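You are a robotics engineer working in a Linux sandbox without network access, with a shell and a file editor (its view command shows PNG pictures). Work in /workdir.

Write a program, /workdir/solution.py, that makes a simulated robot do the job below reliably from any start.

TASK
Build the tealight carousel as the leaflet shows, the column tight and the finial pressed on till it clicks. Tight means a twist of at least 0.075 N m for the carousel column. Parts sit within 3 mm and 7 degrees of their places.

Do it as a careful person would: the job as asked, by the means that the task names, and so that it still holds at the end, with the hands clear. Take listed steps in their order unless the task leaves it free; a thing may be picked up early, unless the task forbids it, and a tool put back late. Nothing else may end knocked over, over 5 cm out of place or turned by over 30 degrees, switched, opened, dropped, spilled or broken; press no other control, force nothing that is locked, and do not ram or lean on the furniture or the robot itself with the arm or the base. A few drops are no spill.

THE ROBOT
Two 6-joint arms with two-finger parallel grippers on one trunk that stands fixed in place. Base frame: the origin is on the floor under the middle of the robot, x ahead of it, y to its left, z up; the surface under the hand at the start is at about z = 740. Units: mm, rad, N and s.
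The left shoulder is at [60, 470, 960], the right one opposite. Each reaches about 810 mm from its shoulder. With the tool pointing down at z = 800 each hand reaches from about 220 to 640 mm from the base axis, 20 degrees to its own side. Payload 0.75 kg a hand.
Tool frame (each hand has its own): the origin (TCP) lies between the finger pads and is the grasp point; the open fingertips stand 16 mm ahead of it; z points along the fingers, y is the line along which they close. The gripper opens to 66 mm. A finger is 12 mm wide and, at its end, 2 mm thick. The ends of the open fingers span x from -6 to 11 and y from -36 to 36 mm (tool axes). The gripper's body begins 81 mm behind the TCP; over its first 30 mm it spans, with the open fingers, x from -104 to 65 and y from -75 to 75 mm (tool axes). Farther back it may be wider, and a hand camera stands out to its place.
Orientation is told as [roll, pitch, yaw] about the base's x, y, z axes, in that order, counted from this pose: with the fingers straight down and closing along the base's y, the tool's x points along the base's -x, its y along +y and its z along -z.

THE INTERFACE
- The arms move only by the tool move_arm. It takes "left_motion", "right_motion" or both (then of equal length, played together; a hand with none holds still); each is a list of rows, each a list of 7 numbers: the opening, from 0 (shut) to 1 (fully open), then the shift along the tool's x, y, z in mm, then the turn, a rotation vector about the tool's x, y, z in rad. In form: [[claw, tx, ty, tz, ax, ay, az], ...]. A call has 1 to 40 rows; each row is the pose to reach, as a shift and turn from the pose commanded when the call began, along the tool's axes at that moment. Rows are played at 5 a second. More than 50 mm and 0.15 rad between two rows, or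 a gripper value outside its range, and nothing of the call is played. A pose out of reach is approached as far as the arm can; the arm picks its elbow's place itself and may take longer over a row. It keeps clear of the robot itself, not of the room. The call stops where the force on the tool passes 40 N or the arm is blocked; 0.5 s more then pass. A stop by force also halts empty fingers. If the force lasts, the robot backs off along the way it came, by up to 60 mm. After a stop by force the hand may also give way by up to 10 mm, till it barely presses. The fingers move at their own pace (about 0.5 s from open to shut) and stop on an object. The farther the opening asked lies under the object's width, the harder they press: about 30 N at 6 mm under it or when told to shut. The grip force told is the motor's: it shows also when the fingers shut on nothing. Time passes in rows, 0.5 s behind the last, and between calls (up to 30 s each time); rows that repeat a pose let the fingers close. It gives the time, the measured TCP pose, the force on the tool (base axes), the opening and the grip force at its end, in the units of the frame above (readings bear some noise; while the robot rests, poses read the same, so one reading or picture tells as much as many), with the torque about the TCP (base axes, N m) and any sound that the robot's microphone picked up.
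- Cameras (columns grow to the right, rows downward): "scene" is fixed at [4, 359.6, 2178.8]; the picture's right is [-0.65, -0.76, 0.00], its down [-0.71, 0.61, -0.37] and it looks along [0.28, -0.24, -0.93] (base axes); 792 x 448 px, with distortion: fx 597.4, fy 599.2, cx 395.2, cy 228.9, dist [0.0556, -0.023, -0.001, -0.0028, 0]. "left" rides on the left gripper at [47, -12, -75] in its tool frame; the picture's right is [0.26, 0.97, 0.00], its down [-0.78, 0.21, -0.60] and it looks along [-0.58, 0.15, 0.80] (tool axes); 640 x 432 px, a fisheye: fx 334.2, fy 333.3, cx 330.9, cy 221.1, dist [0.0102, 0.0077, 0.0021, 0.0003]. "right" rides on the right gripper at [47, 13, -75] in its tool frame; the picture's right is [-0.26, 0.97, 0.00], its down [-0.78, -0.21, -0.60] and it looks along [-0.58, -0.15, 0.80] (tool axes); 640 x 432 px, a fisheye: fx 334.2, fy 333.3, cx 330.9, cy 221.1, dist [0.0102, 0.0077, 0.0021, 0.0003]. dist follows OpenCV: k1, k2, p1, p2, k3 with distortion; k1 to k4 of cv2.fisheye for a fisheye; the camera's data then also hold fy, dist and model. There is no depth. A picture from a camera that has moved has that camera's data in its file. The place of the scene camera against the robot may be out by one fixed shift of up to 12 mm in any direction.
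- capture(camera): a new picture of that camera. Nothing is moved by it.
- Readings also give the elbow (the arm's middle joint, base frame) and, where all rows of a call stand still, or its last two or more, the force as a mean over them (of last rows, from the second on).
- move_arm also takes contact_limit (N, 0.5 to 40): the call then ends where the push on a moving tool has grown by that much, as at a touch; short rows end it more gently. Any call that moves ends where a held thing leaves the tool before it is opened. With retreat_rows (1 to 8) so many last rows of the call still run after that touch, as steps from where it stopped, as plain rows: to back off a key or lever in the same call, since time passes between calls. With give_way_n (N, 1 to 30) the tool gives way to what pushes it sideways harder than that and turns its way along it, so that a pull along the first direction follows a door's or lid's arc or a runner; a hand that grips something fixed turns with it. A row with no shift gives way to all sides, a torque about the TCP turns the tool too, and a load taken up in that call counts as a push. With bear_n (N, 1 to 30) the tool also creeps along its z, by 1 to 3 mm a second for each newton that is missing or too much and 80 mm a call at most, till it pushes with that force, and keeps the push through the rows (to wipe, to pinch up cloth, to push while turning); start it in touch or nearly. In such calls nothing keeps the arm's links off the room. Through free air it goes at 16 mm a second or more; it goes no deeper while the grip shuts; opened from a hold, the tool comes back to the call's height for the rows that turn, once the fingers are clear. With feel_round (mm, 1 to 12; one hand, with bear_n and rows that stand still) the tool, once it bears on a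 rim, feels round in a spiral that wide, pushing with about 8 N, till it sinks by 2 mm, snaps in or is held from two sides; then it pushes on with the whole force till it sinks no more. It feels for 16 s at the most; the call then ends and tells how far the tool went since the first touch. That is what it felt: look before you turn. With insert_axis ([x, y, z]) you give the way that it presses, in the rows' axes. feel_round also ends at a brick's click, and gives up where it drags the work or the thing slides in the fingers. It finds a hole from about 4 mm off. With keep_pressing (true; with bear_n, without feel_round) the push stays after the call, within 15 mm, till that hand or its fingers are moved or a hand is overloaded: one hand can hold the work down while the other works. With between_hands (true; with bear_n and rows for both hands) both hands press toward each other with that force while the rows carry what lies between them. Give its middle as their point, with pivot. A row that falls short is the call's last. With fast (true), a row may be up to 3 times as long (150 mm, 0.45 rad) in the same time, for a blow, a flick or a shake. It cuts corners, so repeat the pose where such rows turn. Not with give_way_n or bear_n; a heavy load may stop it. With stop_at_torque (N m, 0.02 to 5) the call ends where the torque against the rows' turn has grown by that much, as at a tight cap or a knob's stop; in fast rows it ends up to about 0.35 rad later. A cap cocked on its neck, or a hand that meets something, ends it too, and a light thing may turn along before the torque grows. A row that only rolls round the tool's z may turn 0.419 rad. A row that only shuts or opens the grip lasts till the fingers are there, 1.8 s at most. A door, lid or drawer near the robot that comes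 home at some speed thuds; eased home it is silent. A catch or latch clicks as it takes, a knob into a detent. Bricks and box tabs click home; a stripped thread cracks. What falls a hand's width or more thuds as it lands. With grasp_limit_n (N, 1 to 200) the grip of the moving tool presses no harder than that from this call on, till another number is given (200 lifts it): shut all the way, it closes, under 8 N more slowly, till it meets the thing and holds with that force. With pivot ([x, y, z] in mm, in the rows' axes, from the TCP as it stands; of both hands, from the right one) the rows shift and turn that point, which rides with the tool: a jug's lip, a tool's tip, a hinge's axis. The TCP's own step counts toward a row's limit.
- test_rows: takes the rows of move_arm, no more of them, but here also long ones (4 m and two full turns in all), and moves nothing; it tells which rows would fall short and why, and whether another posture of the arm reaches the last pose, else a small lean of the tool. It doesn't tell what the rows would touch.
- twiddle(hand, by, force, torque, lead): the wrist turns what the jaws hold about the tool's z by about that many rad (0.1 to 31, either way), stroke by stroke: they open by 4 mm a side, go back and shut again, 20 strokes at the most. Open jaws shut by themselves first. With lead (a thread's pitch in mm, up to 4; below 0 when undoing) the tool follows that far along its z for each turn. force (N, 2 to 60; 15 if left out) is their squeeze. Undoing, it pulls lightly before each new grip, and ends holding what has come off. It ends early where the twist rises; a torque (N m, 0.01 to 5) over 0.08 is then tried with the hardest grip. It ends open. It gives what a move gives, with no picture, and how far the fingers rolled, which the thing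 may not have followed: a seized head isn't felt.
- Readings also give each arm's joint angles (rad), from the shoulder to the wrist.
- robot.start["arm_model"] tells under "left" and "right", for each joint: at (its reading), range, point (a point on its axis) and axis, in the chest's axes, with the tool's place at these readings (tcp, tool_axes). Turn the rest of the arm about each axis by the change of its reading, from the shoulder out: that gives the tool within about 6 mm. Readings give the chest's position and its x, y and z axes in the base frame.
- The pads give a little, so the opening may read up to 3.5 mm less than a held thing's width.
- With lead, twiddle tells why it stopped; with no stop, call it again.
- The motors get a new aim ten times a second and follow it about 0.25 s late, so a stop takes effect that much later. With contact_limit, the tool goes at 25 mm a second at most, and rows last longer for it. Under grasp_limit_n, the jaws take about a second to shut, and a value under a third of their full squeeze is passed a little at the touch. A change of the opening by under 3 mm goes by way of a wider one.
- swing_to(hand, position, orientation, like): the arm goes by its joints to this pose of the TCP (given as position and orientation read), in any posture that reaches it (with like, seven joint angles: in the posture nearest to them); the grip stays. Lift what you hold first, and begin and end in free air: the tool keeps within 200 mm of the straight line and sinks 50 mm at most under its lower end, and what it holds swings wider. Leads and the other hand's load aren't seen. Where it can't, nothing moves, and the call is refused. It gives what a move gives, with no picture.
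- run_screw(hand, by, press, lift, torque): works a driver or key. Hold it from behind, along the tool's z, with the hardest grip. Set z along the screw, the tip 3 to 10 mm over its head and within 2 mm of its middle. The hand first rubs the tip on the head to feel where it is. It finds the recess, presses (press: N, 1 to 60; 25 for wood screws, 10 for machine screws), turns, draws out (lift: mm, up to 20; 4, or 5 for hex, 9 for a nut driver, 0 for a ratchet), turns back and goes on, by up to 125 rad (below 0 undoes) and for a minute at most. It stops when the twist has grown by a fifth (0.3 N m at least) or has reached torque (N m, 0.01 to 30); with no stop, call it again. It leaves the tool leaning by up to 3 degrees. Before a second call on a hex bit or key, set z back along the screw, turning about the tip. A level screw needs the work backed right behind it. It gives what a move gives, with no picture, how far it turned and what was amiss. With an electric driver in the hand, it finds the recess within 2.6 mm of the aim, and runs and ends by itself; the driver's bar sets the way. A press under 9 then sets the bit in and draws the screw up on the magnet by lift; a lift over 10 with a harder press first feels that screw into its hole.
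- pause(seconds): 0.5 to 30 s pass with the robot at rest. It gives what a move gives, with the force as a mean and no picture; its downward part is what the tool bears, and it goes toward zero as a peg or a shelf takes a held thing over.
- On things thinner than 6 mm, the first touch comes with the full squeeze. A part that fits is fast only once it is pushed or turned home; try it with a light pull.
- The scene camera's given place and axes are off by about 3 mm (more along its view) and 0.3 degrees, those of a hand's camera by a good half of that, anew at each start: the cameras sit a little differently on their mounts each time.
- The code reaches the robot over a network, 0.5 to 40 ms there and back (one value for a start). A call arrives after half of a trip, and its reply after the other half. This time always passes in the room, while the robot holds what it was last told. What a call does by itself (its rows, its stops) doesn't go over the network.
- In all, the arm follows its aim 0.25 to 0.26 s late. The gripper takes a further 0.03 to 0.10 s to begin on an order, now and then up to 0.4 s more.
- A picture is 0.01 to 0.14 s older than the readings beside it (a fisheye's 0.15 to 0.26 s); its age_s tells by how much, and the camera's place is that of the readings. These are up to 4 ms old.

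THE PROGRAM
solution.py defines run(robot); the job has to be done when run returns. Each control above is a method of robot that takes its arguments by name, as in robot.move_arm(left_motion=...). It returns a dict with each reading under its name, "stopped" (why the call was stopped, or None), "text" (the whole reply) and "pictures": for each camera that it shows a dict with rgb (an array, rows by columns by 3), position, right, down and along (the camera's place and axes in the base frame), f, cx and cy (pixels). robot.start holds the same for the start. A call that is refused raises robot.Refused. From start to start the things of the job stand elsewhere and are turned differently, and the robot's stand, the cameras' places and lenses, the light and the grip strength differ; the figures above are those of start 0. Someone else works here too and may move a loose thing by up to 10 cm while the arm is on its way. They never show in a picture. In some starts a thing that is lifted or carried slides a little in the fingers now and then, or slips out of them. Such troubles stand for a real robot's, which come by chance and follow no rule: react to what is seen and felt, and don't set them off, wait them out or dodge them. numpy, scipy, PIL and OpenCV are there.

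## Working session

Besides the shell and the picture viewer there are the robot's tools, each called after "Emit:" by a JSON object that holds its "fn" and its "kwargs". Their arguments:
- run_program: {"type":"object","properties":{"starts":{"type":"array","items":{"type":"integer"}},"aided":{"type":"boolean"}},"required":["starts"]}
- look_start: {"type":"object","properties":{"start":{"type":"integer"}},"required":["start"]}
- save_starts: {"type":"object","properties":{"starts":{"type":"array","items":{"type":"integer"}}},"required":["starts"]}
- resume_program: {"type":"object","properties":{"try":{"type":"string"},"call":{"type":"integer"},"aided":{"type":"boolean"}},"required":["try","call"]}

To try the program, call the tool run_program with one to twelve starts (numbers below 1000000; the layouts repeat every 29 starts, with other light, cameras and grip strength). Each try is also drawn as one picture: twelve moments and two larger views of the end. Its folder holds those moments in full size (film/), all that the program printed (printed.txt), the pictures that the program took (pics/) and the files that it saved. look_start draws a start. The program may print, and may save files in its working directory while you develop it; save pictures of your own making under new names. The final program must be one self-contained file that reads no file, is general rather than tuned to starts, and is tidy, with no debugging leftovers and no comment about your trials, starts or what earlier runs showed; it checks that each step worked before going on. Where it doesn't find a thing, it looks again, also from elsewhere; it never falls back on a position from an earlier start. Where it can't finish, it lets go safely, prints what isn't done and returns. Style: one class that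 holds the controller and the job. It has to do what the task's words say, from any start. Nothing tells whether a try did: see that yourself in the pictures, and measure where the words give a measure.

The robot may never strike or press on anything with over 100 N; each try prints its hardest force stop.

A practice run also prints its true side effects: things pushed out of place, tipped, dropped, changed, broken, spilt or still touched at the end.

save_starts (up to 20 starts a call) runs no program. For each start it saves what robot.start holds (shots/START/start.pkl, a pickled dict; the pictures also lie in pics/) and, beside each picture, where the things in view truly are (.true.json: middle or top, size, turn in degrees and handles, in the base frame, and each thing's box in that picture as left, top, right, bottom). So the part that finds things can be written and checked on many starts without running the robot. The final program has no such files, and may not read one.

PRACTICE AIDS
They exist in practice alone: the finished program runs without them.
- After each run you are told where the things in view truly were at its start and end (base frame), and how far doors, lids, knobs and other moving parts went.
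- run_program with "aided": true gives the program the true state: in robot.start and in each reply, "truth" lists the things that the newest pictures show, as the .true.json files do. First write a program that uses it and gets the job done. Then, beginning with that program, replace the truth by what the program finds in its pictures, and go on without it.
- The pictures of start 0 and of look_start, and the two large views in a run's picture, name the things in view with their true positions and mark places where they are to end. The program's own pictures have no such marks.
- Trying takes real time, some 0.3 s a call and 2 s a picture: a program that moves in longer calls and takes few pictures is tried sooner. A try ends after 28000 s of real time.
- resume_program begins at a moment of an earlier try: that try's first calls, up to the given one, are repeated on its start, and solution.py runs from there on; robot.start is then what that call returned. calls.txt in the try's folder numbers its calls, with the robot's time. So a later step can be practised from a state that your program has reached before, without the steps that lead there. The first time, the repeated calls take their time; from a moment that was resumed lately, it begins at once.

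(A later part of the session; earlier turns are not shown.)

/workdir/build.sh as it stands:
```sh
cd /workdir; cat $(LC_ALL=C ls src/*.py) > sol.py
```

```bash
cd /workdir && sh build.sh && cat src/a_head.py src/b2_parts.py src/b3_sight.py
```

```text
"""Builds the tealight carousel of the leaflet.

All places are in mm in a frame that is parallel to the robot's base frame and
pinned to the cutting mat, whose printed grid tells each hand camera where it
truly is. Poses are 4 x 4 matrices.
"""
import time
from types import SimpleNamespace as Record

import cv2
import numpy as np
from numpy.linalg import inv as inverse
from scipy.spatial import ConvexHull, cKDTree
from scipy.spatial.transform import Rotation

cv2.setNumThreads(1)

# ------------------------------------------------------------------ the robot
HANDS = ('left', 'right')
SIDE = {'left': 1, 'right': -1}
OTHER = {'left': 'right', 'right': 'left'}
SHOULDER = {h: np.array([60.0, 470.0 * SIDE[h], 960.0]) for h in HANDS}
UPPER_ARM = np.array([60.0, 0.0, 300.0])
FOREARM = 300.0
HAND_LENGTH = 199.7
JOINT_LOW = np.array([-3.05, -1.81, 0.03, -3.05, -1.83, -3.05])
JOINT_HIGH = np.array([3.05, 1.22, 3.10, 3.05, 2.19, 3.05])
FULL_OPENING = 66.0
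PICTURE_AGE = .25
DOWN = np.diag([-1.0, 1.0, -1.0])
UP = np.array([0.0, 0.0, 1.0])
# How far a joint rests from its aim, in rad: a fixed part and a part per N m of weight.
SAG = np.array([[0, -1.2, -4.2, 0, 0.5, 0], [0, -2.67, -1.8, -14.8, -9.5, 0]]) / 1000
STICTION = np.array([[4.0, 0.5, 7.5, 1.8, 2.0, 5.5], [0, 1.75, 0, 0, 0, 0]]) / 1000
# Spread of the unknowns that take an arm's readings to its camera's true pose: joint
# zeros, joint play, bending, the shoulder's shift and tilt, the camera's shift and turn.
ARM_SPREAD = np.r_[.02, .015, .015, .06, .06, .07, [.0012] * 6, .0003, .002, .004, .004,
                   10, 10, 4, .008, .008, [1.0] * 3, [.004] * 3]
PLAY = slice(6, 12)
NIMBLE = [1, 3, 4, 5]
ROLL = np.eye(6)[5]

# ------------------------------------------------------------------- the room
TABLE_Z = 740.0
MAT_Z = 748.0
MAT_HALF = np.array([174.0, 390.0])
GRID = 20.0


class Trouble(Exception):
    """A step that did not work."""


# ------------------------------------------------------------------- geometry
def unit(v):
    v = np.asarray(v, float)
    return v / (np.linalg.norm(v, axis=-1, keepdims=True) + 1e-12)


def rot_x(a):
    c, s = np.cos(a), np.sin(a)
    return np.array([[1, 0, 0], [0, c, -s], [0, s, c]])


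def rot_y(a):
    c, s = np.cos(a), np.sin(a)
    return np.array([[c, 0, s], [0, 1, 0], [-s, 0, c]])


def rot_z(a):
    c, s = np.cos(a), np.sin(a)
    return np.array([[c, -s, 0], [s, c, 0], [0, 0, 1]])


def turn_by(vector):
    return cv2.Rodrigues(np.asarray(vector, float))[0]


def turn_of(matrix):
    return Rotation.from_matrix(matrix).as_rotvec()


def frame(rotation=np.eye(3), place=(0, 0, 0)):
    pose = np.eye(4)
    pose[:3, :3], pose[:3, 3] = rotation, place
    return pose


def shift(x=0.0, y=0.0, z=0.0):
    return frame(place=(x, y, z))


def carry(pose, points):
    return np.asarray(points, float) @ pose[:3, :3].T + pose[:3, 3]


def difference(pose, origin):
    """The shift and turn, in the axes of the room, that take origin to pose."""
    return np.r_[pose[:3, 3] - origin[:3, 3], turn_of(pose[:3, :3] @ origin[:3, :3].T)]


def nudged(pose, step):
    return frame(turn_by(step[3:]) @ pose[:3, :3], pose[:3, 3] + step[:3])


def is_level(pose):
    return pose[2, 2] > .99999


def yaw_of(pose):
    return np.arctan2(pose[1, 0], pose[0, 0])


def wrap(value, period=2 * np.pi):
    return (value + period / 2) % period - period / 2


def axes_from(right, down, along):
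    u, _, vt = np.linalg.svd(np.array([right, down, along], float).T)
    return u @ vt


MOUNT = {h: frame(axes_from([.256 * s, .9667, 0], [-.7762, .2056 * s, -.5962],
                            [-.5763, .1527 * s, .8028]), [47.1, -12.55 * s, -75.7 + .5 * s])
         for h, s in SIDE.items()}


def arm_chain(hand, q):
    """The tool's pose, and a point on each joint's axis and that axis, at joint angles q."""
    waist = rot_z(q[0])
    upper = waist @ rot_y(q[1])
    fore = upper @ rot_y(q[2])
    rolled = fore @ rot_z(q[3])
    tool = rolled @ rot_y(q[4]) @ rot_z(q[5])
    shoulder = SHOULDER[hand]
    elbow = shoulder + upper @ UPPER_ARM
    wrist = elbow + fore[:, 2] * FOREARM
    return (frame(tool, wrist + tool[:, 2] * HAND_LENGTH),
            np.array([shoulder, shoulder, elbow, elbow, wrist, wrist]),
            np.array([UP, upper[:, 1], fore[:, 1], fore[:, 2], rolled[:, 1], tool[:, 2]]))


def arm_pose(hand, q):
    return arm_chain(hand, q)[0]


def arm_joints(hand, pose, near=None):
    """Joint angles for a tool pose, None out of reach; the wrist is bent as in near."""
    wrist = pose[:3, 3] - pose[:3, 2] * HAND_LENGTH - SHOULDER[hand]
    upper, crank = np.linalg.norm(UPPER_ARM), np.arctan2(UPPER_ARM[0], UPPER_ARM[2])
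    cosine = (wrist @ wrist - upper ** 2 - FOREARM ** 2) / (2 * upper * FOREARM)
    if abs(cosine) > 1:
        return None
    bend = np.arccos(cosine)
    waist = np.arctan2(wrist[1], wrist[0])
    lift = (np.arctan2(np.hypot(wrist[0], wrist[1]), wrist[2]) - crank
            - np.arctan2(FOREARM * np.sin(bend), upper + FOREARM * cosine))
    m = (rot_z(waist) @ rot_y(lift + bend + crank)).T @ pose[:3, :3]
    options = [np.array([waist, lift, bend + crank, np.arctan2(s * m[1, 2], s * m[0, 2]),
                         s * np.arccos(np.clip(m[2, 2], -1, 1)),
                         np.arctan2(s * m[2, 1], -s * m[2, 0])]) for s in (1, -1)]
    if near is None:
        return options[0]
    best = min(options, key=lambda q: abs(wrap(q[3] - near[3])))
    return near + wrap(best - near)


def weight_torques(hand, q):
    """Roughly what the arm's own weight asks of each joint, in N m."""
    tool, points, axes = arm_chain(hand, q)
    centres = np.array([(points[0] + points[2]) / 2, (points[2] + points[4]) / 2,
                        points[4] + 80 * tool[:3, 2]])
    mass = np.array([[.8, .6, .9]] * 2 + [[0, .6, .9]] * 2 + [[0, 0, .9], [0, 0, 0]])
    lever = mass @ centres - mass.sum(1)[:, None] * points
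    return (lever[:, 0] * axes[:, 1] - lever[:, 1] * axes[:, 0]) * 9.81e-3


def camera_pose(hand, q, errors):
    """Where a hand's camera truly is at the joint readings q, given the arm's errors."""
    bent = q + errors[:6] + errors[PLAY]
    bent[1:5] += errors[12:16] * weight_torques(hand, q)[1:5]
    pose = arm_pose(hand, bent) @ shift(*errors[21:24]) @ MOUNT[hand]
    tilt = turn_by([errors[19], errors[20], 0])
    return frame(tilt @ pose[:3, :3] @ turn_by(errors[24:27]),
                 SHOULDER[hand] + errors[16:19] + tilt @ (pose[:3, 3] - SHOULDER[hand]))


# -------------------------------------------------------------------- cameras
def project(view, points):
    """Pixels of points of the room."""
    return through_lens(view, (np.asarray(points, float) - view.pose[:3, 3]) @ view.pose[:3, :3])


def through_lens(view, local):
    """Pixels of points given in the camera's axes."""
    x, y, z, k = local[..., 0], local[..., 1], local[..., 2], view.dist.tolist()
    if view.fisheye:
        radius = np.hypot(x, y) + 1e-9
        angle = np.arctan2(radius, z)
        square = angle * angle
        scale = angle * (1 + square * (k[0] + square * (k[1] + square * (k[2] + square * k[3]))))
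        flat = np.stack([x, y], -1) * (scale / radius)[..., None]
    else:
        x, y = x / z, y / z
        square = x * x + y * y
        scale = 1 + square * (k[0] + square * (k[1] + square * k[4]))
        flat = np.stack([x * scale + 2 * k[2] * x * y + k[3] * (square + 2 * x * x),
                         y * scale + 2 * k[3] * x * y + k[2] * (square + 2 * y * y)], -1)
    return flat * view.focal.astype(flat.dtype) + view.centre.astype(flat.dtype)


def camera_rays(view, pixels):
    """Unit rays through pixels, in the camera's axes."""
    flat, k = (np.asarray(pixels, float) - view.centre) / view.focal, view.dist
    if not view.fisheye:
        flat = cv2.undistortPoints(flat.reshape(-1, 1, 2), np.eye(3), k).reshape(flat.shape)
        return unit(np.concatenate([flat, np.ones_like(flat[..., :1])], -1))
    angle = seen = np.linalg.norm(flat, axis=-1, keepdims=True) + 1e-9
    for _ in range(4):
        square = angle * angle
        angle = seen / (1 + square * (k[0] + square * (k[1] + square * (k[2] + square * k[3]))))
    return np.concatenate([flat * np.sin(angle) / seen, np.cos(angle)], -1)


def on_level(view, pixels, z):
    """Where the rays through pixels meet the height z."""
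    rays = camera_rays(view, pixels) @ view.pose[:3, :3].T
    return view.pose[:3, 3] + rays * (z - view.pose[2, 3]) / np.minimum(rays[..., 2:], -1e-3)


def make_view(picture):
    return Record(rgb=picture['rgb'], screens=[],
                  dist=np.array(picture['dist'], float),
                  fisheye=picture['model'] == 'fisheye',
                  focal=np.array([picture['f'], picture['fy']]),
                  centre=np.array([picture['cx'], picture['cy']]),
                  pose=frame(axes_from(picture['right'], picture['down'], picture['along']),
                             picture['position']))


def mat_pixels(rgb):
    red, green, blue = cv2.split(cv2.GaussianBlur(rgb.astype(np.float32), (0, 0), 1.0))
    return ((green > red * 1.12 + 2) & (blue > red * 1.1 + 1) & (green > blue * .85)
            & (blue > green * .8) & (green > 25))


def grid_points(view):
    """Pixels on the mat's printed lines, with each line's normal and strength."""
    mask = cv2.morphologyEx(mat_pixels(view.rgb).astype(np.uint8), cv2.MORPH_CLOSE, np.ones((3, 3)))
    mask = cv2.erode(mask, np.ones((9, 9))) > 0
    if mask.sum() < 2000:
        return np.zeros((0, 2)), np.zeros((0, 2)), np.zeros(0)
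    light = cv2.GaussianBlur(np.log(view.rgb.sum(2, dtype=np.float32) + 20), (0, 0), 1.3)
    dx, dy = cv2.Sobel(light, -1, 1, 0, ksize=1) / 2, cv2.Sobel(light, -1, 0, 1, ksize=1) / 2
    xx, yy = cv2.Sobel(light, -1, 2, 0, ksize=1), cv2.Sobel(light, -1, 0, 2, ksize=1)
    xy = cv2.Sobel(dx, -1, 0, 1, ksize=1) / 2
    ridge = np.maximum(np.hypot((xx - yy) / 2, xy) - (xx + yy) / 2, 0)
    angle = .5 * np.arctan2(cv2.GaussianBlur(-2 * xy * ridge, (0, 0), 1.5),
                            cv2.GaussianBlur((yy - xx) * ridge, (0, 0), 1.5))
    nx, ny = np.cos(angle), np.sin(angle)
    curve = xx * nx * nx + 2 * xy * nx * ny + yy * ny * ny
    offset = -(dx * nx + dy * ny) / np.minimum(curve, -1e-6)
    noise = np.median(np.abs(xx + yy)[mask]) + 1e-5
    keep = (mask & (curve < -max(2 * noise, .002))
            & (np.abs(offset * nx) <= .5) & (np.abs(offset * ny) <= .5))
    rows, columns = np.nonzero(keep)
    normals = np.c_[nx[keep], ny[keep]]
    return np.c_[columns, rows] + normals * offset[keep][:, None], normals, -curve[keep] / noise


def pose_from_grid(view, mat, rough):
    """The camera's pose by the mat's grid, in the cell nearest to view.pose, with its
    covariance; None where too little of the grid shows. rough: view.pose may be far off."""
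    pixels, normals, strength = grid_points(view)
    if len(pixels) < 250:
        return None
    rays = camera_rays(view, pixels)
    planes = unit(np.cross(rays, camera_rays(view, pixels + normals[:, ::-1] * [-1, 1])))
    rotation, place = view.pose[:3, :3], view.pose[:3, 3].copy()
    for scale in (.15, .12, .08, .05, .04, .03, .03) if rough else ():
        normal = planes @ rotation.T
        line = np.eye(3)[np.abs(normal[:, :2]).argmin(1)]
        miss, slope = (normal * line).sum(1), np.cross(normal, line)
        weighted = slope.T * np.minimum(strength, 8) / (1 + (miss / scale) ** 2) ** 2
        rotation = turn_by(-np.linalg.solve(weighted @ slope + 5 * np.eye(3), weighted @ miss)) @ rotation
    normal = np.abs(planes @ rotation.T)[:, :2]
    keep = (normal.min(1) < .2) & (rays @ rotation[2] < -.3)
    if keep.sum() < 250:
        return None
    rays, across = rays[keep], normal[keep].argmax(1)
    index = np.arange(len(rays))
    ray = rays @ rotation.T
    heights = place[2] - MAT_Z + (np.arange(-20, 20, .5) if rough else np.arange(-3, 3.1, .5))
    waves = np.exp(2j * np.pi / GRID * np.outer(heights, ray[index, across] / -ray[:, 2]))
    sums = waves @ (np.eye(2)[across] * (np.minimum(strength[keep], 8) * ray[:, 2] ** 2)[:, None])
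    best = np.abs(sums).sum(1).argmax()
    place += np.r_[wrap(mat - np.angle(sums[best]) * GRID / (2 * np.pi) - place[:2], GRID),
                   MAT_Z + heights[best] - place[2]]
    for scale in (6, 4, 3, 2, 1.5, 1, .7, .7):
        ray = rays @ rotation.T
        reach = ray * ((MAT_Z - place[2]) / ray[:, 2:])
        gradient = np.eye(3)[across]
        gradient[:, 2] = -ray[index, across] / ray[:, 2]
        per_mm = view.focal[0] / np.linalg.norm(reach, axis=1) / np.linalg.norm(gradient, axis=1)
        miss = wrap((place + reach)[index, across] - mat[across], GRID) * per_mm
        slope = np.c_[gradient, np.cross(reach, gradient)] * per_mm[:, None]
        weighted = slope.T / (1 + (miss / scale) ** 2) ** 2
        information = weighted @ slope + np.diag([1e-3] * 3 + [10] * 3)
        step = -np.linalg.solve(information, weighted @ miss)
        place, rotation = place + step[:3], turn_by(step[3:]) @ rotation
    if np.mean(np.abs(miss) < .7) < .7:
        return None
    place[:2] = view.pose[:2, 3] + wrap(place[:2] - view.pose[:2, 3], GRID)
    return frame(rotation, place), np.linalg.inv(information)


def cell_from_outline(views, mat):
    """The whole cells by which the views have to move for the mat's outline to fit them."""
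    steps = GRID * np.array([(i, j) for i in range(-2, 3) for j in range(-2, 3)])
    wrong = .5 * np.linalg.norm(steps, axis=1)
    for view in views:
        teal = cv2.erode(mat_pixels(view.rgb).astype(np.uint8), np.ones((3, 3)))[::3, ::3] > 0
        rgb = view.rgb[::3, ::3].astype(float)
        white = (rgb.min(2) > 1.3 * np.median(rgb[teal][:, 1])) & (rgb.min(2) > .8 * rgb.max(2))
        inner, outer = (on_level(view, np.argwhere(m)[:, ::-1] * 3, MAT_Z)[:, :2] - mat for m in (teal, white))
        wrong += [(np.abs(inner + s) > MAT_HALF).any(1).sum() + (np.abs(outer + s) < MAT_HALF).all(1).sum()
                  for s in steps]
    return steps[wrong.argmin()]


# ---------------------------------------------------------- the kit and the hand
ANY, WOOD, PINK, RED, YELLOW, MINT, GREY, BRASS, TEAL, WHITE, GLARE = range(11)
BASE_TOP, RING_TOP, STUD_TOP = 22.0, 27.0, 33.0
RINGS = ring(64, BASE_TOP, 4, np.pi / 4)
DECK_HOLES = ring(27, 12, 3)
HUB_HOLES = ring(19, 20, 6)
DECK_SEAT, SHAFT_TOP, PIN_TOP = 44.0, 90.0, 120.0


def prism(across_flats, height, sides):
    radius = across_flats / 2 / np.cos(np.pi / sides)
    return lathe([(radius, 0), (radius, height)], sides, np.pi / sides)


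def square_hole(centre, yaw, side):
    return ring(side / 2 ** .5, centre[2], 4, yaw + np.pi / 4, centre)


BLADE = carry(frame(rot_x(.49), [0, 0, 7]), [(x, side * y, z) for side in (-1, 1) for z in (-.7, .7)
                                             for x, y in ((28, 8), (74, 25), (82, 22), (86, 10))])
SHAPES = {
    'base': make_shape(
        [(lathe([(90, 0), (90, 19), (87, BASE_TOP)], 48), WOOD), (lathe([(3.8, BASE_TOP), (3.8, 32.5)], 12), ANY)],
        [ring(21.8, RING_TOP, 32, 0, centre) for centre in RINGS], 3),
    'tealight': make_shape([(lathe([(18.9, 0), (18.9, 15.5)], 32), YELLOW)]),
    'column': make_shape([(prism(25, 41.3, 8), GREY), (lathe([(7, 41), (7, SHAFT_TOP)]), GREY),
                          (lathe([(2.45, SHAFT_TOP), (2.45, 118.6), (1.5, 119.6)], 12), ANY)]),
    'deck': make_shape([(prism(73.8, 12, 6), MINT), (lathe([(12.4, 12), (12.4, 26)]), MINT)],
                       [ring(3.5, 12, 12, 0, centre) for centre in DECK_HOLES] + [ring(7.6, 26, 16)]),
    'tulip': make_shape([(lathe([(2, 0), (2.95, 1), (2.95, 9)], 12), ANY), (lathe([(5.9, 9), (7.5, 20.8)]), RED),
                         (lathe([(1.7, 20.8), (1.7, 27)], 8), ANY),
                         (lathe([(5.8, 27), (7.3, 32), (5.1, 38.7)]), RED)], spacing=1.5),
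    'hub': make_shape([(prism(53.9, 20, 6), WOOD)],
                      [square_hole(centre, k * np.pi / 3, 7.6) for k, centre in enumerate(HUB_HOLES)]
                      + [ring(4, 20, 16)]),
    'vane': make_shape([(box((-4.9, 41.8), (-3.35, 3.35), (0, 12.8)), WOOD),
                        (np.vstack([box((-3.4, 3.4), (-3.35, 3.35), (-12.8, 0)),
                                    box((-2.6, 2.6), (-2.6, 2.6), (-13.9,))]), WOOD), (BLADE, PINK)]),
    'finial': make_shape([(lathe([(8.4, 0), (8.4, 21), (5.2, 25.7), (.8, 28.5)]), BRASS)], spacing=1.5),
    'vane rack': make_shape([(box((-10, 10), (-75, 75), (0, 18)), WOOD)]
                            + [(box((10, 41), (y - 3.5, y + 3.5), (0, 18)), WOOD) for y in (-60, 0, 60)], spacing=3),
    'tulip rack': make_shape([(box((-11, 11), (-64, 64), (0, 12)), WOOD)], spacing=3),
}

KIT = {'base': 1, 'tealight': 4, 'column': 1, 'deck': 1, 'tulip': 3, 'hub': 1, 'vane': 6, 'finial': 1}
# The radius and the height of the parts' flat tops, on which a thing may come to lie.
TOPS = {'base': (88, BASE_TOP), 'tealight': (18, 15.5), 'deck': (37, 12)}
RACKS = (('vane rack', -90, 255), ('vane rack', -90, -255), ('tulip rack', 115, -290))
# The leaflet on its stand, and the wooden things drawn in its lower row.
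LEAFLET = make_shape([(np.vstack([box((0, 150), (-210, 210), (0,)), box((150,), (-210, 210), (260,))]), ANY)], spacing=6)
FIGURES = make_shape([(carry(frame(rot_y(-np.pi / 3)), lathe([(r, -1), (r, 0)], 12, 0, (x, y))), WOOD)
                      for x, y, r in ((73, 161, 17), (38, 81, 20), (50, 0, 11), (55, -81, 21), (68, -161, 24))])

# The finger on the tool's +y side, as it is when the hand is shut.
FINGER = np.vstack([box((-1.5, 9), (0, 2.3), (16,)), box((-23, 18), (3, 20), (-26,)),
                    box((-33, 28), (3, 33), (-48,)), box((-27, 20), (3, 33), (-72,))])
# The stretches of its outline that its own camera sees against the room.
FINGER_OUTLINE = np.array([[(-.95, .04, 16), (-15.6, 3.96, -26)], [(8.83, 2.34, 16), (17.4, 19.8, -26)],
                           [(-.95, .04, 16), (8.83, .04, 16)]])
FINGERS = {side: make_shape([(FINGER * [1, side, 1], ANY)]) for side in (1, -1)}


# ---------------------------------------------------------------------- sight
def mount_from_fingers(views, hand):
    """Where a camera truly sits on its hand, by the outline of the dark fingers in its views."""
    share = ((np.arange(20) + .7) / 20.4)[:, None, None]
    stretch = FINGER_OUTLINE[:, 1] - FINGER_OUTLINE[:, 0]
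    outline = (FINGER_OUTLINE[:, 0] + stretch * share).reshape(-1, 3)
    along = np.tile(unit(stretch), (len(share), 1))
    offset = np.zeros(3)
    for reach in (20, 15, 10, 6, 4, 3, 3):
        information, pull = np.eye(3) / 4, -offset / 4
        for view, side in ((view, side) for view in views for side in (1, -1)):
            camera = Record(**{**vars(view), 'pose': shift(*offset) @ MOUNT[hand]})
            points = (outline + [0, view.width / 2, 0]) * [1, side, 1]
            pixels, normal, slope = edge_frames(camera, points, along * [1, side, 1])
            inside = project(camera, [3, side * (view.width / 2 + 3), 5])
            outward = np.sign(((pixels - inside) * normal).sum(1))[:, None]
            steps = np.arange(-reach - 3, reach + 3.1, .5)
            light = 10 + sample(view.rgb.max(2).astype(np.float32),
                                pixels[:, None] + (normal * outward)[:, None] * steps[:, None])
            start = (np.log(light[:, 6:-2] / light[:, 2:-6]) / np.sqrt(light[:, 2:-6])).argmax(1)
            rise = np.take_along_axis(light, start[:, None] + np.arange(9), 1)
            bright = np.clip((rise - rise[:, :1]) / (rise[:, 8:] - rise[:, :1] + 1e-3), 0, 1).sum(1)
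            miss = steps[start + 8] - (bright - .5) / 2
            weighted = (-slope * outward).T * (np.clip(2 * np.log(rise[:, 8] / rise[:, 0]), 0, 1)
                                               / (1 + (2 * miss / reach) ** 2) ** 2)
            information, pull = information - weighted @ (slope * outward), pull + weighted @ miss
        offset = offset + np.linalg.solve(information, pull)
    return shift(*offset) @ MOUNT[hand]
```

```bash
cd /workdir && cat src/b4_reach.py src/c_ctrl.py
```

```text
# ------------------------------------------------------------- grasps and room
TIP = np.array([3.9, 0.0, 16.0])
HAND_BODY = {h: make_shape([
    (box((-32, 20), (-79, 79), (-102, -71)), ANY),
    (np.vstack([box((34, 67), (-12.5 * s - 16, -12.5 * s + 16), (-98, -64)),
                box((15,), (-10, 10), (-125, -105))]), ANY),
    (np.vstack([box((-104, -60), (-33, 33), (-83,)), box((-128, -40), (-33, 33), (-110, -147))]), ANY),
    (box((-48, 26), (-40, 40), (-235, -100)), ANY)], spacing=8) for h, s in SIDE.items()}
ARM_RADIUS = 45.0
APPROACH = 45.0
PARKED = {h: frame(DOWN, [290, 450 * s, 1000]) for h, s in SIDE.items()}
SHOULDER_STEP = np.eye(6)[1]
STAND = np.array([(x, y, 848) for x in range(108, 190, 20) for y in range(-560, 561, 14)])
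RELAY_COST = 7.0
CAMERA_LEAN = .44


def turns(count):
    return np.array([frame(rot_z(2 * np.pi * k / count)) for k in range(count)])


def hand_parts(hand, tool, width):
    """The shapes of a hand, each with its pose."""
    return ([(FINGERS[side], tool @ shift(y=side * width / 2)) for side in (1, -1)]
            + [(HAND_BODY[hand], tool)])


def finger_room(points, width):
    """How far points, in the tool's frame, keep from the fingers at this opening."""
    folded = np.array([points[:, 0], np.abs(points[:, 1]) - width / 2, points[:, 2]]).T
    return -depth_inside(FINGERS[1], folded).max(initial=-99)


def hand_room(hand, tool, width, points):
    """How far the hand keeps from points of the room; its body has to keep 5 mm more."""
    x, y, z = local = tool[:3, :3].T @ points.T - (tool[:3, 3] @ tool[:3, :3])[:, None]
    by_fingers = (np.abs(x) < 60) & (np.abs(y) < width / 2 + 60) & (np.abs(z + 15) < 65)
    by_body = (np.abs(x + 30) < 130) & (np.abs(y) < 110) & (np.abs(z + 150) < 120)
    return min(finger_room(local[:, by_fingers].T, width),
               -depth_inside(HAND_BODY[hand], local[:, by_body].T).max(initial=-99) - 5)


def pinches(kind, centre, closing, depth, width, downward=(0, 0, -1), fitting=0.0, cost=0.0, slim=0.0):
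    """The grasps that close along one axis of a part, from all round that axis, with the
    fingertips reaching depth past centre. Those within the angle fitting of downward can
    put the part in its place. slim is the cost of seeing it end-on, which hides how far it slides."""
    shape, found = SHAPES[kind], []
    for lean in np.radians(np.arange(-180, 180, 12)):
        y = unit(closing)
        z = turn_by(y * lean) @ unit(downward)
        rotation = np.c_[np.cross(y, z), y, z]
        pose = frame(rotation, centre + z * depth - rotation @ TIP)
        local = carry(inverse(pose), shape.skin)
        if finger_room(local, width) > -.6 and depth_inside(HAND_BODY['left'], local).max() < -8:
            between = local[(np.abs(local[:, 0]) < 20) & (np.abs(local[:, 1]) < width / 2 + 8), 2]
            end_on = np.exp(-((lean - CAMERA_LEAN) / .35) ** 2)
            found.append(Record(pose=pose, width=width, lean=lean, fits=abs(lean) < fitting, cost=cost + slim * end_on,
                                approach=max(APPROACH, TIP[2] + 14 - between.min())))
    return found


X, Y = np.eye(3)[:2]
# For each kind: its grasps, and the turns about its axis that give further ones.
GRASPS = {
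    'base': (pinches('base', (0, 0, 30), Y, 4, 7.6, fitting=1.0), turns(24)),
    'tealight': (pinches('tealight', (0, 0, 12), Y, 4, 37.8, fitting=.9), turns(24)),
    'column': (pinches('column', (0, 0, 62), Y, 5, 14, fitting=1.3), turns(24)),
    'deck': (pinches('deck', (0, 0, 21), Y, 5, 24.8, fitting=.9), turns(24)),
    'tulip': (pinches('tulip', (0, 0, 21), Y, 5, 15, fitting=1.3, slim=5), turns(24)),
    'hub': (pinches('hub', (0, 0, 13), X, 6, 53.9, fitting=.9)
            + pinches('hub', (0, 0, 7), X, -10, 53.9, fitting=.9, cost=6), turns(6)),
    'finial': (pinches('finial', (0, 0, 19), Y, 3, 16.8, fitting=1.3, slim=3), turns(24)),
    'vane': (pinches('vane', (10, 0, 8), Y, 4.5, 6.7, fitting=.7)
             + pinches('vane', (10, 0, 8), -Y, 4.5, 6.7, fitting=.7)
             + [grasp for roll in (np.radians([30, 42, 60, 90, 120, 150]) + [[0], [np.pi]]).ravel()
                for grasp in pinches('vane', (18, 0, 6.4), rot_x(roll) @ Y, 3, np.abs(rot_x(roll) @ Y) @ [0, 6.7, 12.8],
                                     rot_x(roll) @ UP, cost=3 * abs(np.sin(2 * roll)))], turns(1)),
}


# The grasp from straight above on two flats of the column's foot, to screw it on.
SPANNER = Record(pose=frame(DOWN, [0, 0, 48]), width=25.0, cost=0.0, approach=APPROACH)
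SPIRAL = np.vstack([np.zeros(3), ring(1, 0, 3), ring(1.7, 0, 3, np.pi)])
STROKE, TWIST = 1.5 * np.pi, .15


def seats(host, places, entry, point=0, slack=2.3, force=4, spins=24, over=0):
    """A kind's places on its host. The part comes from over mm above its place, and its point
    meets the host entry mm above it. It is pressed with force, and is in when it lacks slack."""
    return Record(host=host, places=np.array(places), spins=turns(spins), entry=entry, over=max(over, entry),
                  point=(0, 0, point), slack=slack, force=force)


SEATS = {
    'tealight': seats('base', [shift(*centre) for centre in RINGS], 5, slack=2.9),
    'column': seats('base', [shift(z=BASE_TOP)], 11, slack=8),
    'deck': seats('column', [shift(z=DECK_SEAT)], SHAFT_TOP - DECK_SEAT, over=PIN_TOP - DECK_SEAT),
    'tulip': seats('deck', [shift(*(centre - 9 * UP)) for centre in DECK_HOLES], 9),
    'hub': seats('column', [shift(z=SHAFT_TOP)], PIN_TOP - SHAFT_TOP),
    'vane': seats('hub', turns(6) @ shift(*HUB_HOLES[0]), 14, point=-14, spins=1),
    'finial': seats('column', [shift(z=SHAFT_TOP + 20)], 10, force=20),
}
ROTORS = ('deck', 'hub')
# How near to the carousel's axis a loose part is hard to get at once more is built.
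CROWDED = {**{kind: 90 for kind in KIT}, 'vane': 190}


def resting(kind, rotation):
    """The pose in which a part, so turned, touches the level z = 0 with its middle over the origin."""
    pose = about(SHAPES[kind].middle, rotation[None], np.zeros(3))[0]
    return shift(z=-carry(pose, SHAPES[kind].corners)[:, 2].min()) @ pose


def lying(kind, *angles):
    return [resting(kind, orientations([roll], [pitch], [0])[0]) for roll, pitch in angles]


# The poses in which a part may be laid down, the most useful first, each with those from which it
# tips into that pose: a vane lies on its blade or on one of its sides.
RESTS = {kind: [lying(kind, (0, 0))] for kind in KIT}
RESTS.update({kind: [lying(kind, (0, 0)), lying(kind, (0, pitch))]
              for kind, pitch in (('tulip', 88), ('finial', 90), ('column', 90))})
RESTS['vane'] = [lying('vane', (-32, 11.3), (-43, 4), (-15, 3), (0, 3), *((-36, pitch) for pitch in (36, 48, 60))),
                 lying('vane', (-87, -13), *((-87, pitch) for pitch in (36, 48, 60))),
                 lying('vane', (93, -13), (75, -13)), lying('vane', (138, 0))]
NOTHING = np.zeros((0, 3))


def near(points, pose, radius):
    return points[np.linalg.norm(points - pose[:3, 3], axis=1) < radius]


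def tightness(room):
    """The cost of passing something with only that much room."""
    return 10 * np.exp(-max(room, -10) / 2.2) + np.exp(-room / 8) + 20 * max(.5 - room, 0)


def postures(hand, poses, zeros):
    """Joint readings for many tool poses at once, given the errors of the joints' zeros, and
    how awkward each posture is; inf out of reach."""
    wrist = poses[:, :3, 3] - poses[:, :3, 2] * HAND_LENGTH - SHOULDER[hand]
    upper, crank = np.linalg.norm(UPPER_ARM), np.arctan2(UPPER_ARM[0], UPPER_ARM[2])
    cosine = ((wrist * wrist).sum(1) - upper ** 2 - FOREARM ** 2) / (2 * upper * FOREARM)
    bend = np.arccos(np.clip(cosine, -1, 1))
    waist = np.arctan2(wrist[:, 1], wrist[:, 0])
    lift = (np.arctan2(np.hypot(wrist[:, 0], wrist[:, 1]), wrist[:, 2]) - crank
            - np.arctan2(FOREARM * np.sin(bend), upper + FOREARM * np.cos(bend)))
    m = Rotation.from_euler('ZY', np.c_[waist, lift + bend + crank]).inv().as_matrix() @ poses[:, :3, :3]
    q = np.c_[waist, lift, bend + crank, np.arctan2(m[:, 1, 2], m[:, 0, 2]),
              np.arccos(np.clip(m[:, 2, 2], -1, 1)), np.arctan2(m[:, 2, 1], -m[:, 2, 0])] - zeros
    slack = np.minimum(q - EASY_LOW, EASY_HIGH - q)
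    awkward = 3 * np.exp(-np.maximum(slack, 0) / .15).sum(1) + .05 * q[:, 5] ** 2 + .15 * q[:, 3] ** 2
    awkward += 4 * np.exp(-np.maximum(slack[:, 2], 0) / .25) * (q[:, 2] < 1.6)
    return q, np.where(slack.min(1) > 0, awkward, np.inf)


EASY_LOW = np.array([-1.9, -1.4, .5, -2.4, .22, -2.8])
EASY_HIGH = np.array([1.9, 1.17, 2.8, 2.4, 2.1, 2.8])


class CarouselBuilder:
    """The controller of the two arms, and the job."""

    def __init__(self, robot):
        self.robot, self.clicked = robot, False
        self.arms = {h: Record(errors=np.zeros(len(ARM_SPREAD)), covariance=np.diag(ARM_SPREAD ** 2),
                               mount=MOUNT[h], gain=np.ones(3, np.float32), q=None, claw=1.0,
                               trim=np.zeros(6), sightings=0, load=None, grasp=None, grip=None) for h in HANDS}
        self.take(robot.start)
        for hand, arm in self.arms.items():
            view = make_view(robot.start['pictures'][hand])
            view.width = arm.width
            arm.mount = mount_from_fingers([view], hand)
            arm.errors[21:24] = (arm.mount - MOUNT[hand])[:3, 3]
            self.guess_aim(hand)
        self.scene = make_view(robot.start['pictures']['scene'])
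        self.mat, self.tight = self.find_mat(), False
        self.leaflet = shift(*(self.mat + [220, 0]), TABLE_Z)
        self.things = [Record(kind=kind, pose=shift(*(self.mat + [x, y]), MAT_Z), hand=None, fitted=False)
                       for kind, x, y in RACKS]

    # ------------------------------------------------------- readings and poses
    def take(self, reply):
        """Notes the readings of a reply."""
        self.reply = reply
        self.clicked = self.clicked or 'snap' in str(reply.get('heard'))
        for hand, arm in self.arms.items():
            pose = frame(Rotation.from_euler('xyz', reply[hand + '_orientation']).as_matrix() @ DOWN,
                         reply[hand + '_position'])
            told = np.delete(reply[hand + '_joint angles'], 2) * np.where([1, 0, 0, 1, 0, 1], -SIDE[hand], 1)
            q = arm_joints(hand, pose, told)
            q = told if q is None else q
            if arm.q is not None:
                kept = np.ones(len(ARM_SPREAD))
                kept[PLAY] = np.exp(-np.abs(q - arm.q) / .1)
                arm.errors = arm.errors * kept
                arm.covariance = arm.covariance * np.outer(kept, kept) + np.diag((1 - kept ** 2) * ARM_SPREAD ** 2)
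            arm.q, arm.width = q, reply[hand + '_gripper_width']
            arm.force = np.array(reply[hand + '_contact_force'])
        return reply

    def tool(self, hand, q=None):
        """The tool's true pose, now or at the joint readings q."""
        arm = self.arms[hand]
        return camera_pose(hand, arm.q if q is None else q, arm.errors) @ inverse(arm.mount)

    def joints_for(self, hand, pose, near=None):
        """The joint readings at which the tool truly has this pose, None out of reach."""
        q = arm_joints(hand, pose, near)
        if q is None:
            q = arm_joints(hand, nudged(pose, np.r_[20 * unit(SHOULDER[hand] - pose[:3, 3]), 0, 0, 0]), near)
        for _ in range(3):
            if q is None:
                break
            q = arm_joints(hand, nudged(arm_pose(hand, q), difference(pose, self.tool(hand, q))), q)
        return q

    def find_mat(self):
        """The middle of the mat, by the scene camera."""
        mask = cv2.morphologyEx(mat_pixels(self.scene.rgb).astype(np.uint8), cv2.MORPH_OPEN, np.ones((5, 5)))
        points = on_level(self.scene, np.argwhere(mask)[:, ::-1], MAT_Z)[:, :2]
        points = points[(np.abs(points - np.median(points, 0)) < 2 * MAT_HALF).all(1)]
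        return np.percentile(points, [.3, 99.7], axis=0).mean(0)

    def look(self, hand):
        """A picture with its true pose."""
        arm, other = self.arms[hand], OTHER[hand]
        time.sleep(PICTURE_AGE)
        view = make_view(self.robot.capture(camera=hand)['pictures'][hand])
        view.hand, view.width, view.q = hand, arm.width, arm.q
        view.screens = hand_parts(other, self.tool(other), self.arms[other].width)
        self.locate(view)
        return view

    def locate(self, view):
        """Works out where a picture was taken. What the mat's grid shows also corrects the arm's model."""
        hand, arm = view.hand, self.arms[view.hand]
        view.pose = expected = camera_pose(hand, view.q, arm.errors)
        found = pose_from_grid(view, self.mat, arm.sightings < 4) or pose_from_grid(view, self.mat, True)
        view.on_grid = False
        if found:
            view.pose, covariance = found
            if not arm.sightings:
                view.pose[:2, 3] += cell_from_outline([view], self.mat)
            slopes = np.array([difference(camera_pose(hand, view.q, arm.errors + step), expected)
                               for step in np.diag(ARM_SPREAD / 10)]).T / (ARM_SPREAD / 10)
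            miss = difference(view.pose, expected)
            spread = slopes @ arm.covariance @ slopes.T + covariance + np.diag([.15] * 3 + [.0007] * 3) ** 2
            view.surprise, view.miss = miss @ np.linalg.solve(spread, miss), miss
            if view.surprise < 400:
                gain = arm.covariance @ slopes.T @ inverse(spread)
                arm.errors = arm.errors + gain @ miss
                arm.covariance = arm.covariance - gain @ spread @ gain.T
                arm.sightings += 1
                view.on_grid = True
        if not view.on_grid or np.trace(covariance[:3, :3]) > .3:
            view.pose = camera_pose(hand, view.q, arm.errors)
        view.tool = view.pose @ inverse(arm.mount)
        view.screens = hand_parts(hand, view.tool, view.width)[:2] + view.screens[-3:]
        arm.gain = label_colours(view, self.mat, arm.gain)

    # ------------------------------------------------------------------ moving
    @staticmethod
    def friction(hand, q):
        """How far each joint's aim has to lead for the joint to slide."""
        return STICTION[0] + STICTION[1] * np.abs(weight_torques(hand, q))

    def resting_aim(self, hand, q, push=0.0):
        """The joint aims that hold the arm at q; push, -1 to 1, takes up each joint's friction."""
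        return q + SAG[0] + SAG[1] * weight_torques(hand, q) + push * self.friction(hand, q)

    def guess_aim(self, hand):
        """Stands in for the arm's aim after a call that has changed it by itself."""
        arm = self.arms[hand]
        arm.aim, arm.push, arm.aim_known = self.resting_aim(hand, arm.q), np.zeros(6), False

    def play(self, hand, aims, **options):
        """Sends the arm through joint aims, a row each. Tells whether all were played."""
        arm = self.arms[hand]
        corners, aims = [arm.aim] + list(aims), []
        for a, b in zip(corners, corners[1:]):
            step = difference(arm_pose(hand, b), arm_pose(hand, a))
            count = int(max(np.linalg.norm(step[:3]) / 47, np.linalg.norm(step[3:]) / .14, np.abs(b - a).max() / .14)) + 1
            aims += list(np.linspace(a, b, count + 1)[1:])
        while aims:
            rows, back = [], inverse(arm_pose(hand, arm.aim))
            for aim in aims[:40]:
                step = back @ arm_pose(hand, aim)
                turn = turn_of(step[:3, :3])
                if np.linalg.norm(turn) > 2 and rows:
                    break
                rows.append([float(v) for v in (arm.claw, *step[:3, 3], *turn)])
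            reply = self.take(self.robot.move_arm(**{hand + '_motion': rows}, **options))
            arm.aim, aims = aims[len(rows) - 1], aims[len(rows):]
            if reply['stopped'] or np.linalg.norm(arm_pose(hand, arm.aim)[:3, 3] - reply[hand + '_position']) > 55:
                self.guess_aim(hand)
                return False
        return True

    def swing(self, hand, q):
        """Goes through free air to the joint readings q, after which the arm's aim is known."""
        arm = self.arms[hand]
        aim = self.resting_aim(hand, q)
        pose = arm_pose(hand, aim)
        like = np.insert(q * np.where([1, 0, 0, 1, 0, 1], -SIDE[hand], 1), 2, 0)
        self.take(self.robot.swing_to(
            hand=hand, position=pose[:3, 3].tolist(), like=like.tolist(),
            orientation=Rotation.from_matrix(pose[:3, :3] @ DOWN).as_euler('xyz').tolist()))
        arm.aim, arm.push, arm.aim_known = aim, np.zeros(6), True

    def follow(self, hand, path, pace=35.0):
        """Follows a list of joint readings at pace mm a row, making up for sag and friction."""
        arm = self.arms[hand]
        corners, rows = [arm.q] + list(path), []
        for a, b in zip(corners, corners[1:]):
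            poses = [arm_pose(hand, a + (b - a) * t) for t in np.linspace(0, 1, 5)]
            steps = np.array([difference(p, o) for o, p in zip(poses, poses[1:])])
            rows.append(4 * max(np.linalg.norm(steps[:, :3], axis=1).max() / pace, 1e-6,
                                np.linalg.norm(steps[:, 3:], axis=1).max() / min(.105, pace / 200)))
        times = np.r_[0, np.cumsum(rows)]
        samples = np.linspace(0, times[-1], int(np.ceil(times[-1])) + 1)
        track = np.array([np.interp(samples, times, joint) for joint in np.array(corners).T]).T
        pushes = np.clip(np.diff(track, axis=0) * min(len(track) - 1, 4) / .002, -1, 1)
        aims = [self.resting_aim(hand, q, push) for q, push in zip(track[1:], pushes)]
        arm.push, arm.trim = np.zeros(6), arm.trim * np.exp(-np.abs(track[-1] - arm.q).max())
        return self.play(hand, aims + [aims[-1], self.resting_aim(hand, track[-1])])

    def line(self, hand, pose, start=None):
        """Joint readings along the straight way to a true pose, None where it is out of reach."""
        q = self.arms[hand].q if start is None else start
        origin = self.tool(hand, q)
        step = difference(pose, origin)
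        count = int(max(np.linalg.norm(step[:3]) / 15, np.linalg.norm(step[3:]) / .15)) + 1
        path = []
        for i in range(count):
            q = self.joints_for(hand, nudged(origin, step * (i + 1) / count), q)
            if q is None or np.any(q < JOINT_LOW + .03) or np.any(q > JOINT_HIGH - .03):
                return None
            path.append(q)
        return path

    def move(self, hand, pose, pace=20.0):
        path = self.line(hand, pose)
        if path is None:
            raise Trouble('a place is out of reach')
        return self.follow(hand, path, pace)

    def rise(self, hand, height, pace=10.0):
        """Lifts a hand straight up, or by its shoulder alone where that is out of reach."""
        by_shoulder = self.arms[hand].q - height / self.lever(hand) * SHOULDER_STEP
        self.follow(hand, self.line(hand, shift(z=height) @ self.tool(hand)) or [by_shoulder], pace)

    def lever(self, hand):
        return np.linalg.norm((self.tool(hand)[:3, 3] - SHOULDER[hand])[:2])

    def calm(self, hand):
        """The joint readings without the wrist's tremor, which scatters it about its aim."""
        arm = self.arms[hand]
        return np.r_[arm.q[:3], (arm.q + arm.aim - self.resting_aim(hand, arm.q) - arm.trim)[3:]]

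    def miss(self, hand, pose, point, axis, q=None):
        """What the tool's point lacks to be as in pose: along axis, and sideways."""
        lack = carry(pose, point) - carry(self.tool(hand, q), point)
        return lack @ axis, lack - axis * (lack @ axis)

    def creep(self, hand, pose, point, axis, ahead, free=True):
        """A small step: ahead mm along axis, and sideways to where the tool's point is in pose.
        Waist and elbow stick most, so they rest unless the step needs them."""
        arm, q = self.arms[hand], self.calm(hand)
        _, joints, axes = arm_chain(hand, q)
        moves = np.c_[np.cross(axes, carry(arm_pose(hand, q), point) - joints), axes].T
        task, step = np.vstack([moves[:3], 200 * axis @ moves[3:]]), np.zeros(6)
        step[NIMBLE] = np.linalg.solve(task[:, NIMBLE], np.r_[ahead * axis, 0])
        if np.linalg.norm(moves[3:] @ step) > .0025 * abs(ahead):
            step = np.linalg.solve(moves, np.r_[ahead * axis, 0, 0, 0])
        task[:3] -= np.outer(axis, axis @ task[:3])
        wanted = np.r_[self.miss(hand, pose, point, axis, q)[1], 200 * difference(pose, self.tool(hand, q))[3:] @ axis]
        step[3:] += np.linalg.lstsq(task[:, 3:], wanted, rcond=None)[0]
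        push = np.sign(step) * (np.abs(step) > .0005) * [1, 1, 1, 0, 0, 0]
        push[1] = push[1] or arm.push[1]
        start = np.where((push == arm.push) & ((push != 0) | (not free)), arm.aim,
                         self.resting_aim(hand, q, .8 * push) + arm.trim)
        rows = int(abs(ahead) / 4) + 1
        arm.push = push
        # The arm ignores turns under 10 mrad; a small roll there and back makes it heed them.
        played = self.play(hand, [start + step * (i + 1) / rows + .025 * ROLL for i in range(rows)] + [start + step])
        if free and played:
            arm.trim[3:5] += .2 * (self.calm(hand) - arm.q)[3:5]
        return played

    def settle(self, hand, pose, point, axis, tries=4):
        """Comes along axis, through free air, till the tool's point is as in pose."""
        for count in range(tries):
            ahead, sideways = self.miss(hand, pose, point, axis)
            if np.linalg.norm(sideways) > 4 or np.linalg.norm(difference(pose, self.tool(hand))[3:]) > .04:
                self.move(hand, nudged(pose, np.r_[-axis * np.clip(ahead, 0, 4), 0, 0, 0]), 8)
            elif count and -2 < ahead < 1.2 and np.linalg.norm(self.miss(hand, pose, point, axis, self.calm(hand))[1]) < .5:
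                return
            else:
                self.creep(hand, pose, point, axis, 0 if -2 < ahead < .8 else ahead - .4 - .2 * max(ahead - 3, 0))

    def relax(self, hand):
        """Lets the arm rest where it is."""
        arm = self.arms[hand]
        arm.push = np.zeros(6)
        self.play(hand, [self.resting_aim(hand, arm.q)])

    def leaning(self, hand):
        """By how many mm the shoulder's aim lies deeper than is needed to go down in free air."""
        arm = self.arms[hand]
        return (arm.aim - self.resting_aim(hand, arm.q, 1.0))[1] * self.lever(hand)

    def set_claw(self, hand, width, **options):
        arm = self.arms[hand]
        arm.claw = float(np.clip(width / FULL_OPENING, 0, 1))
        self.take(self.robot.move_arm(**{hand + '_motion': [[arm.claw, 0, 0, 0, 0, 0, 0]] * 2}, **options))
```

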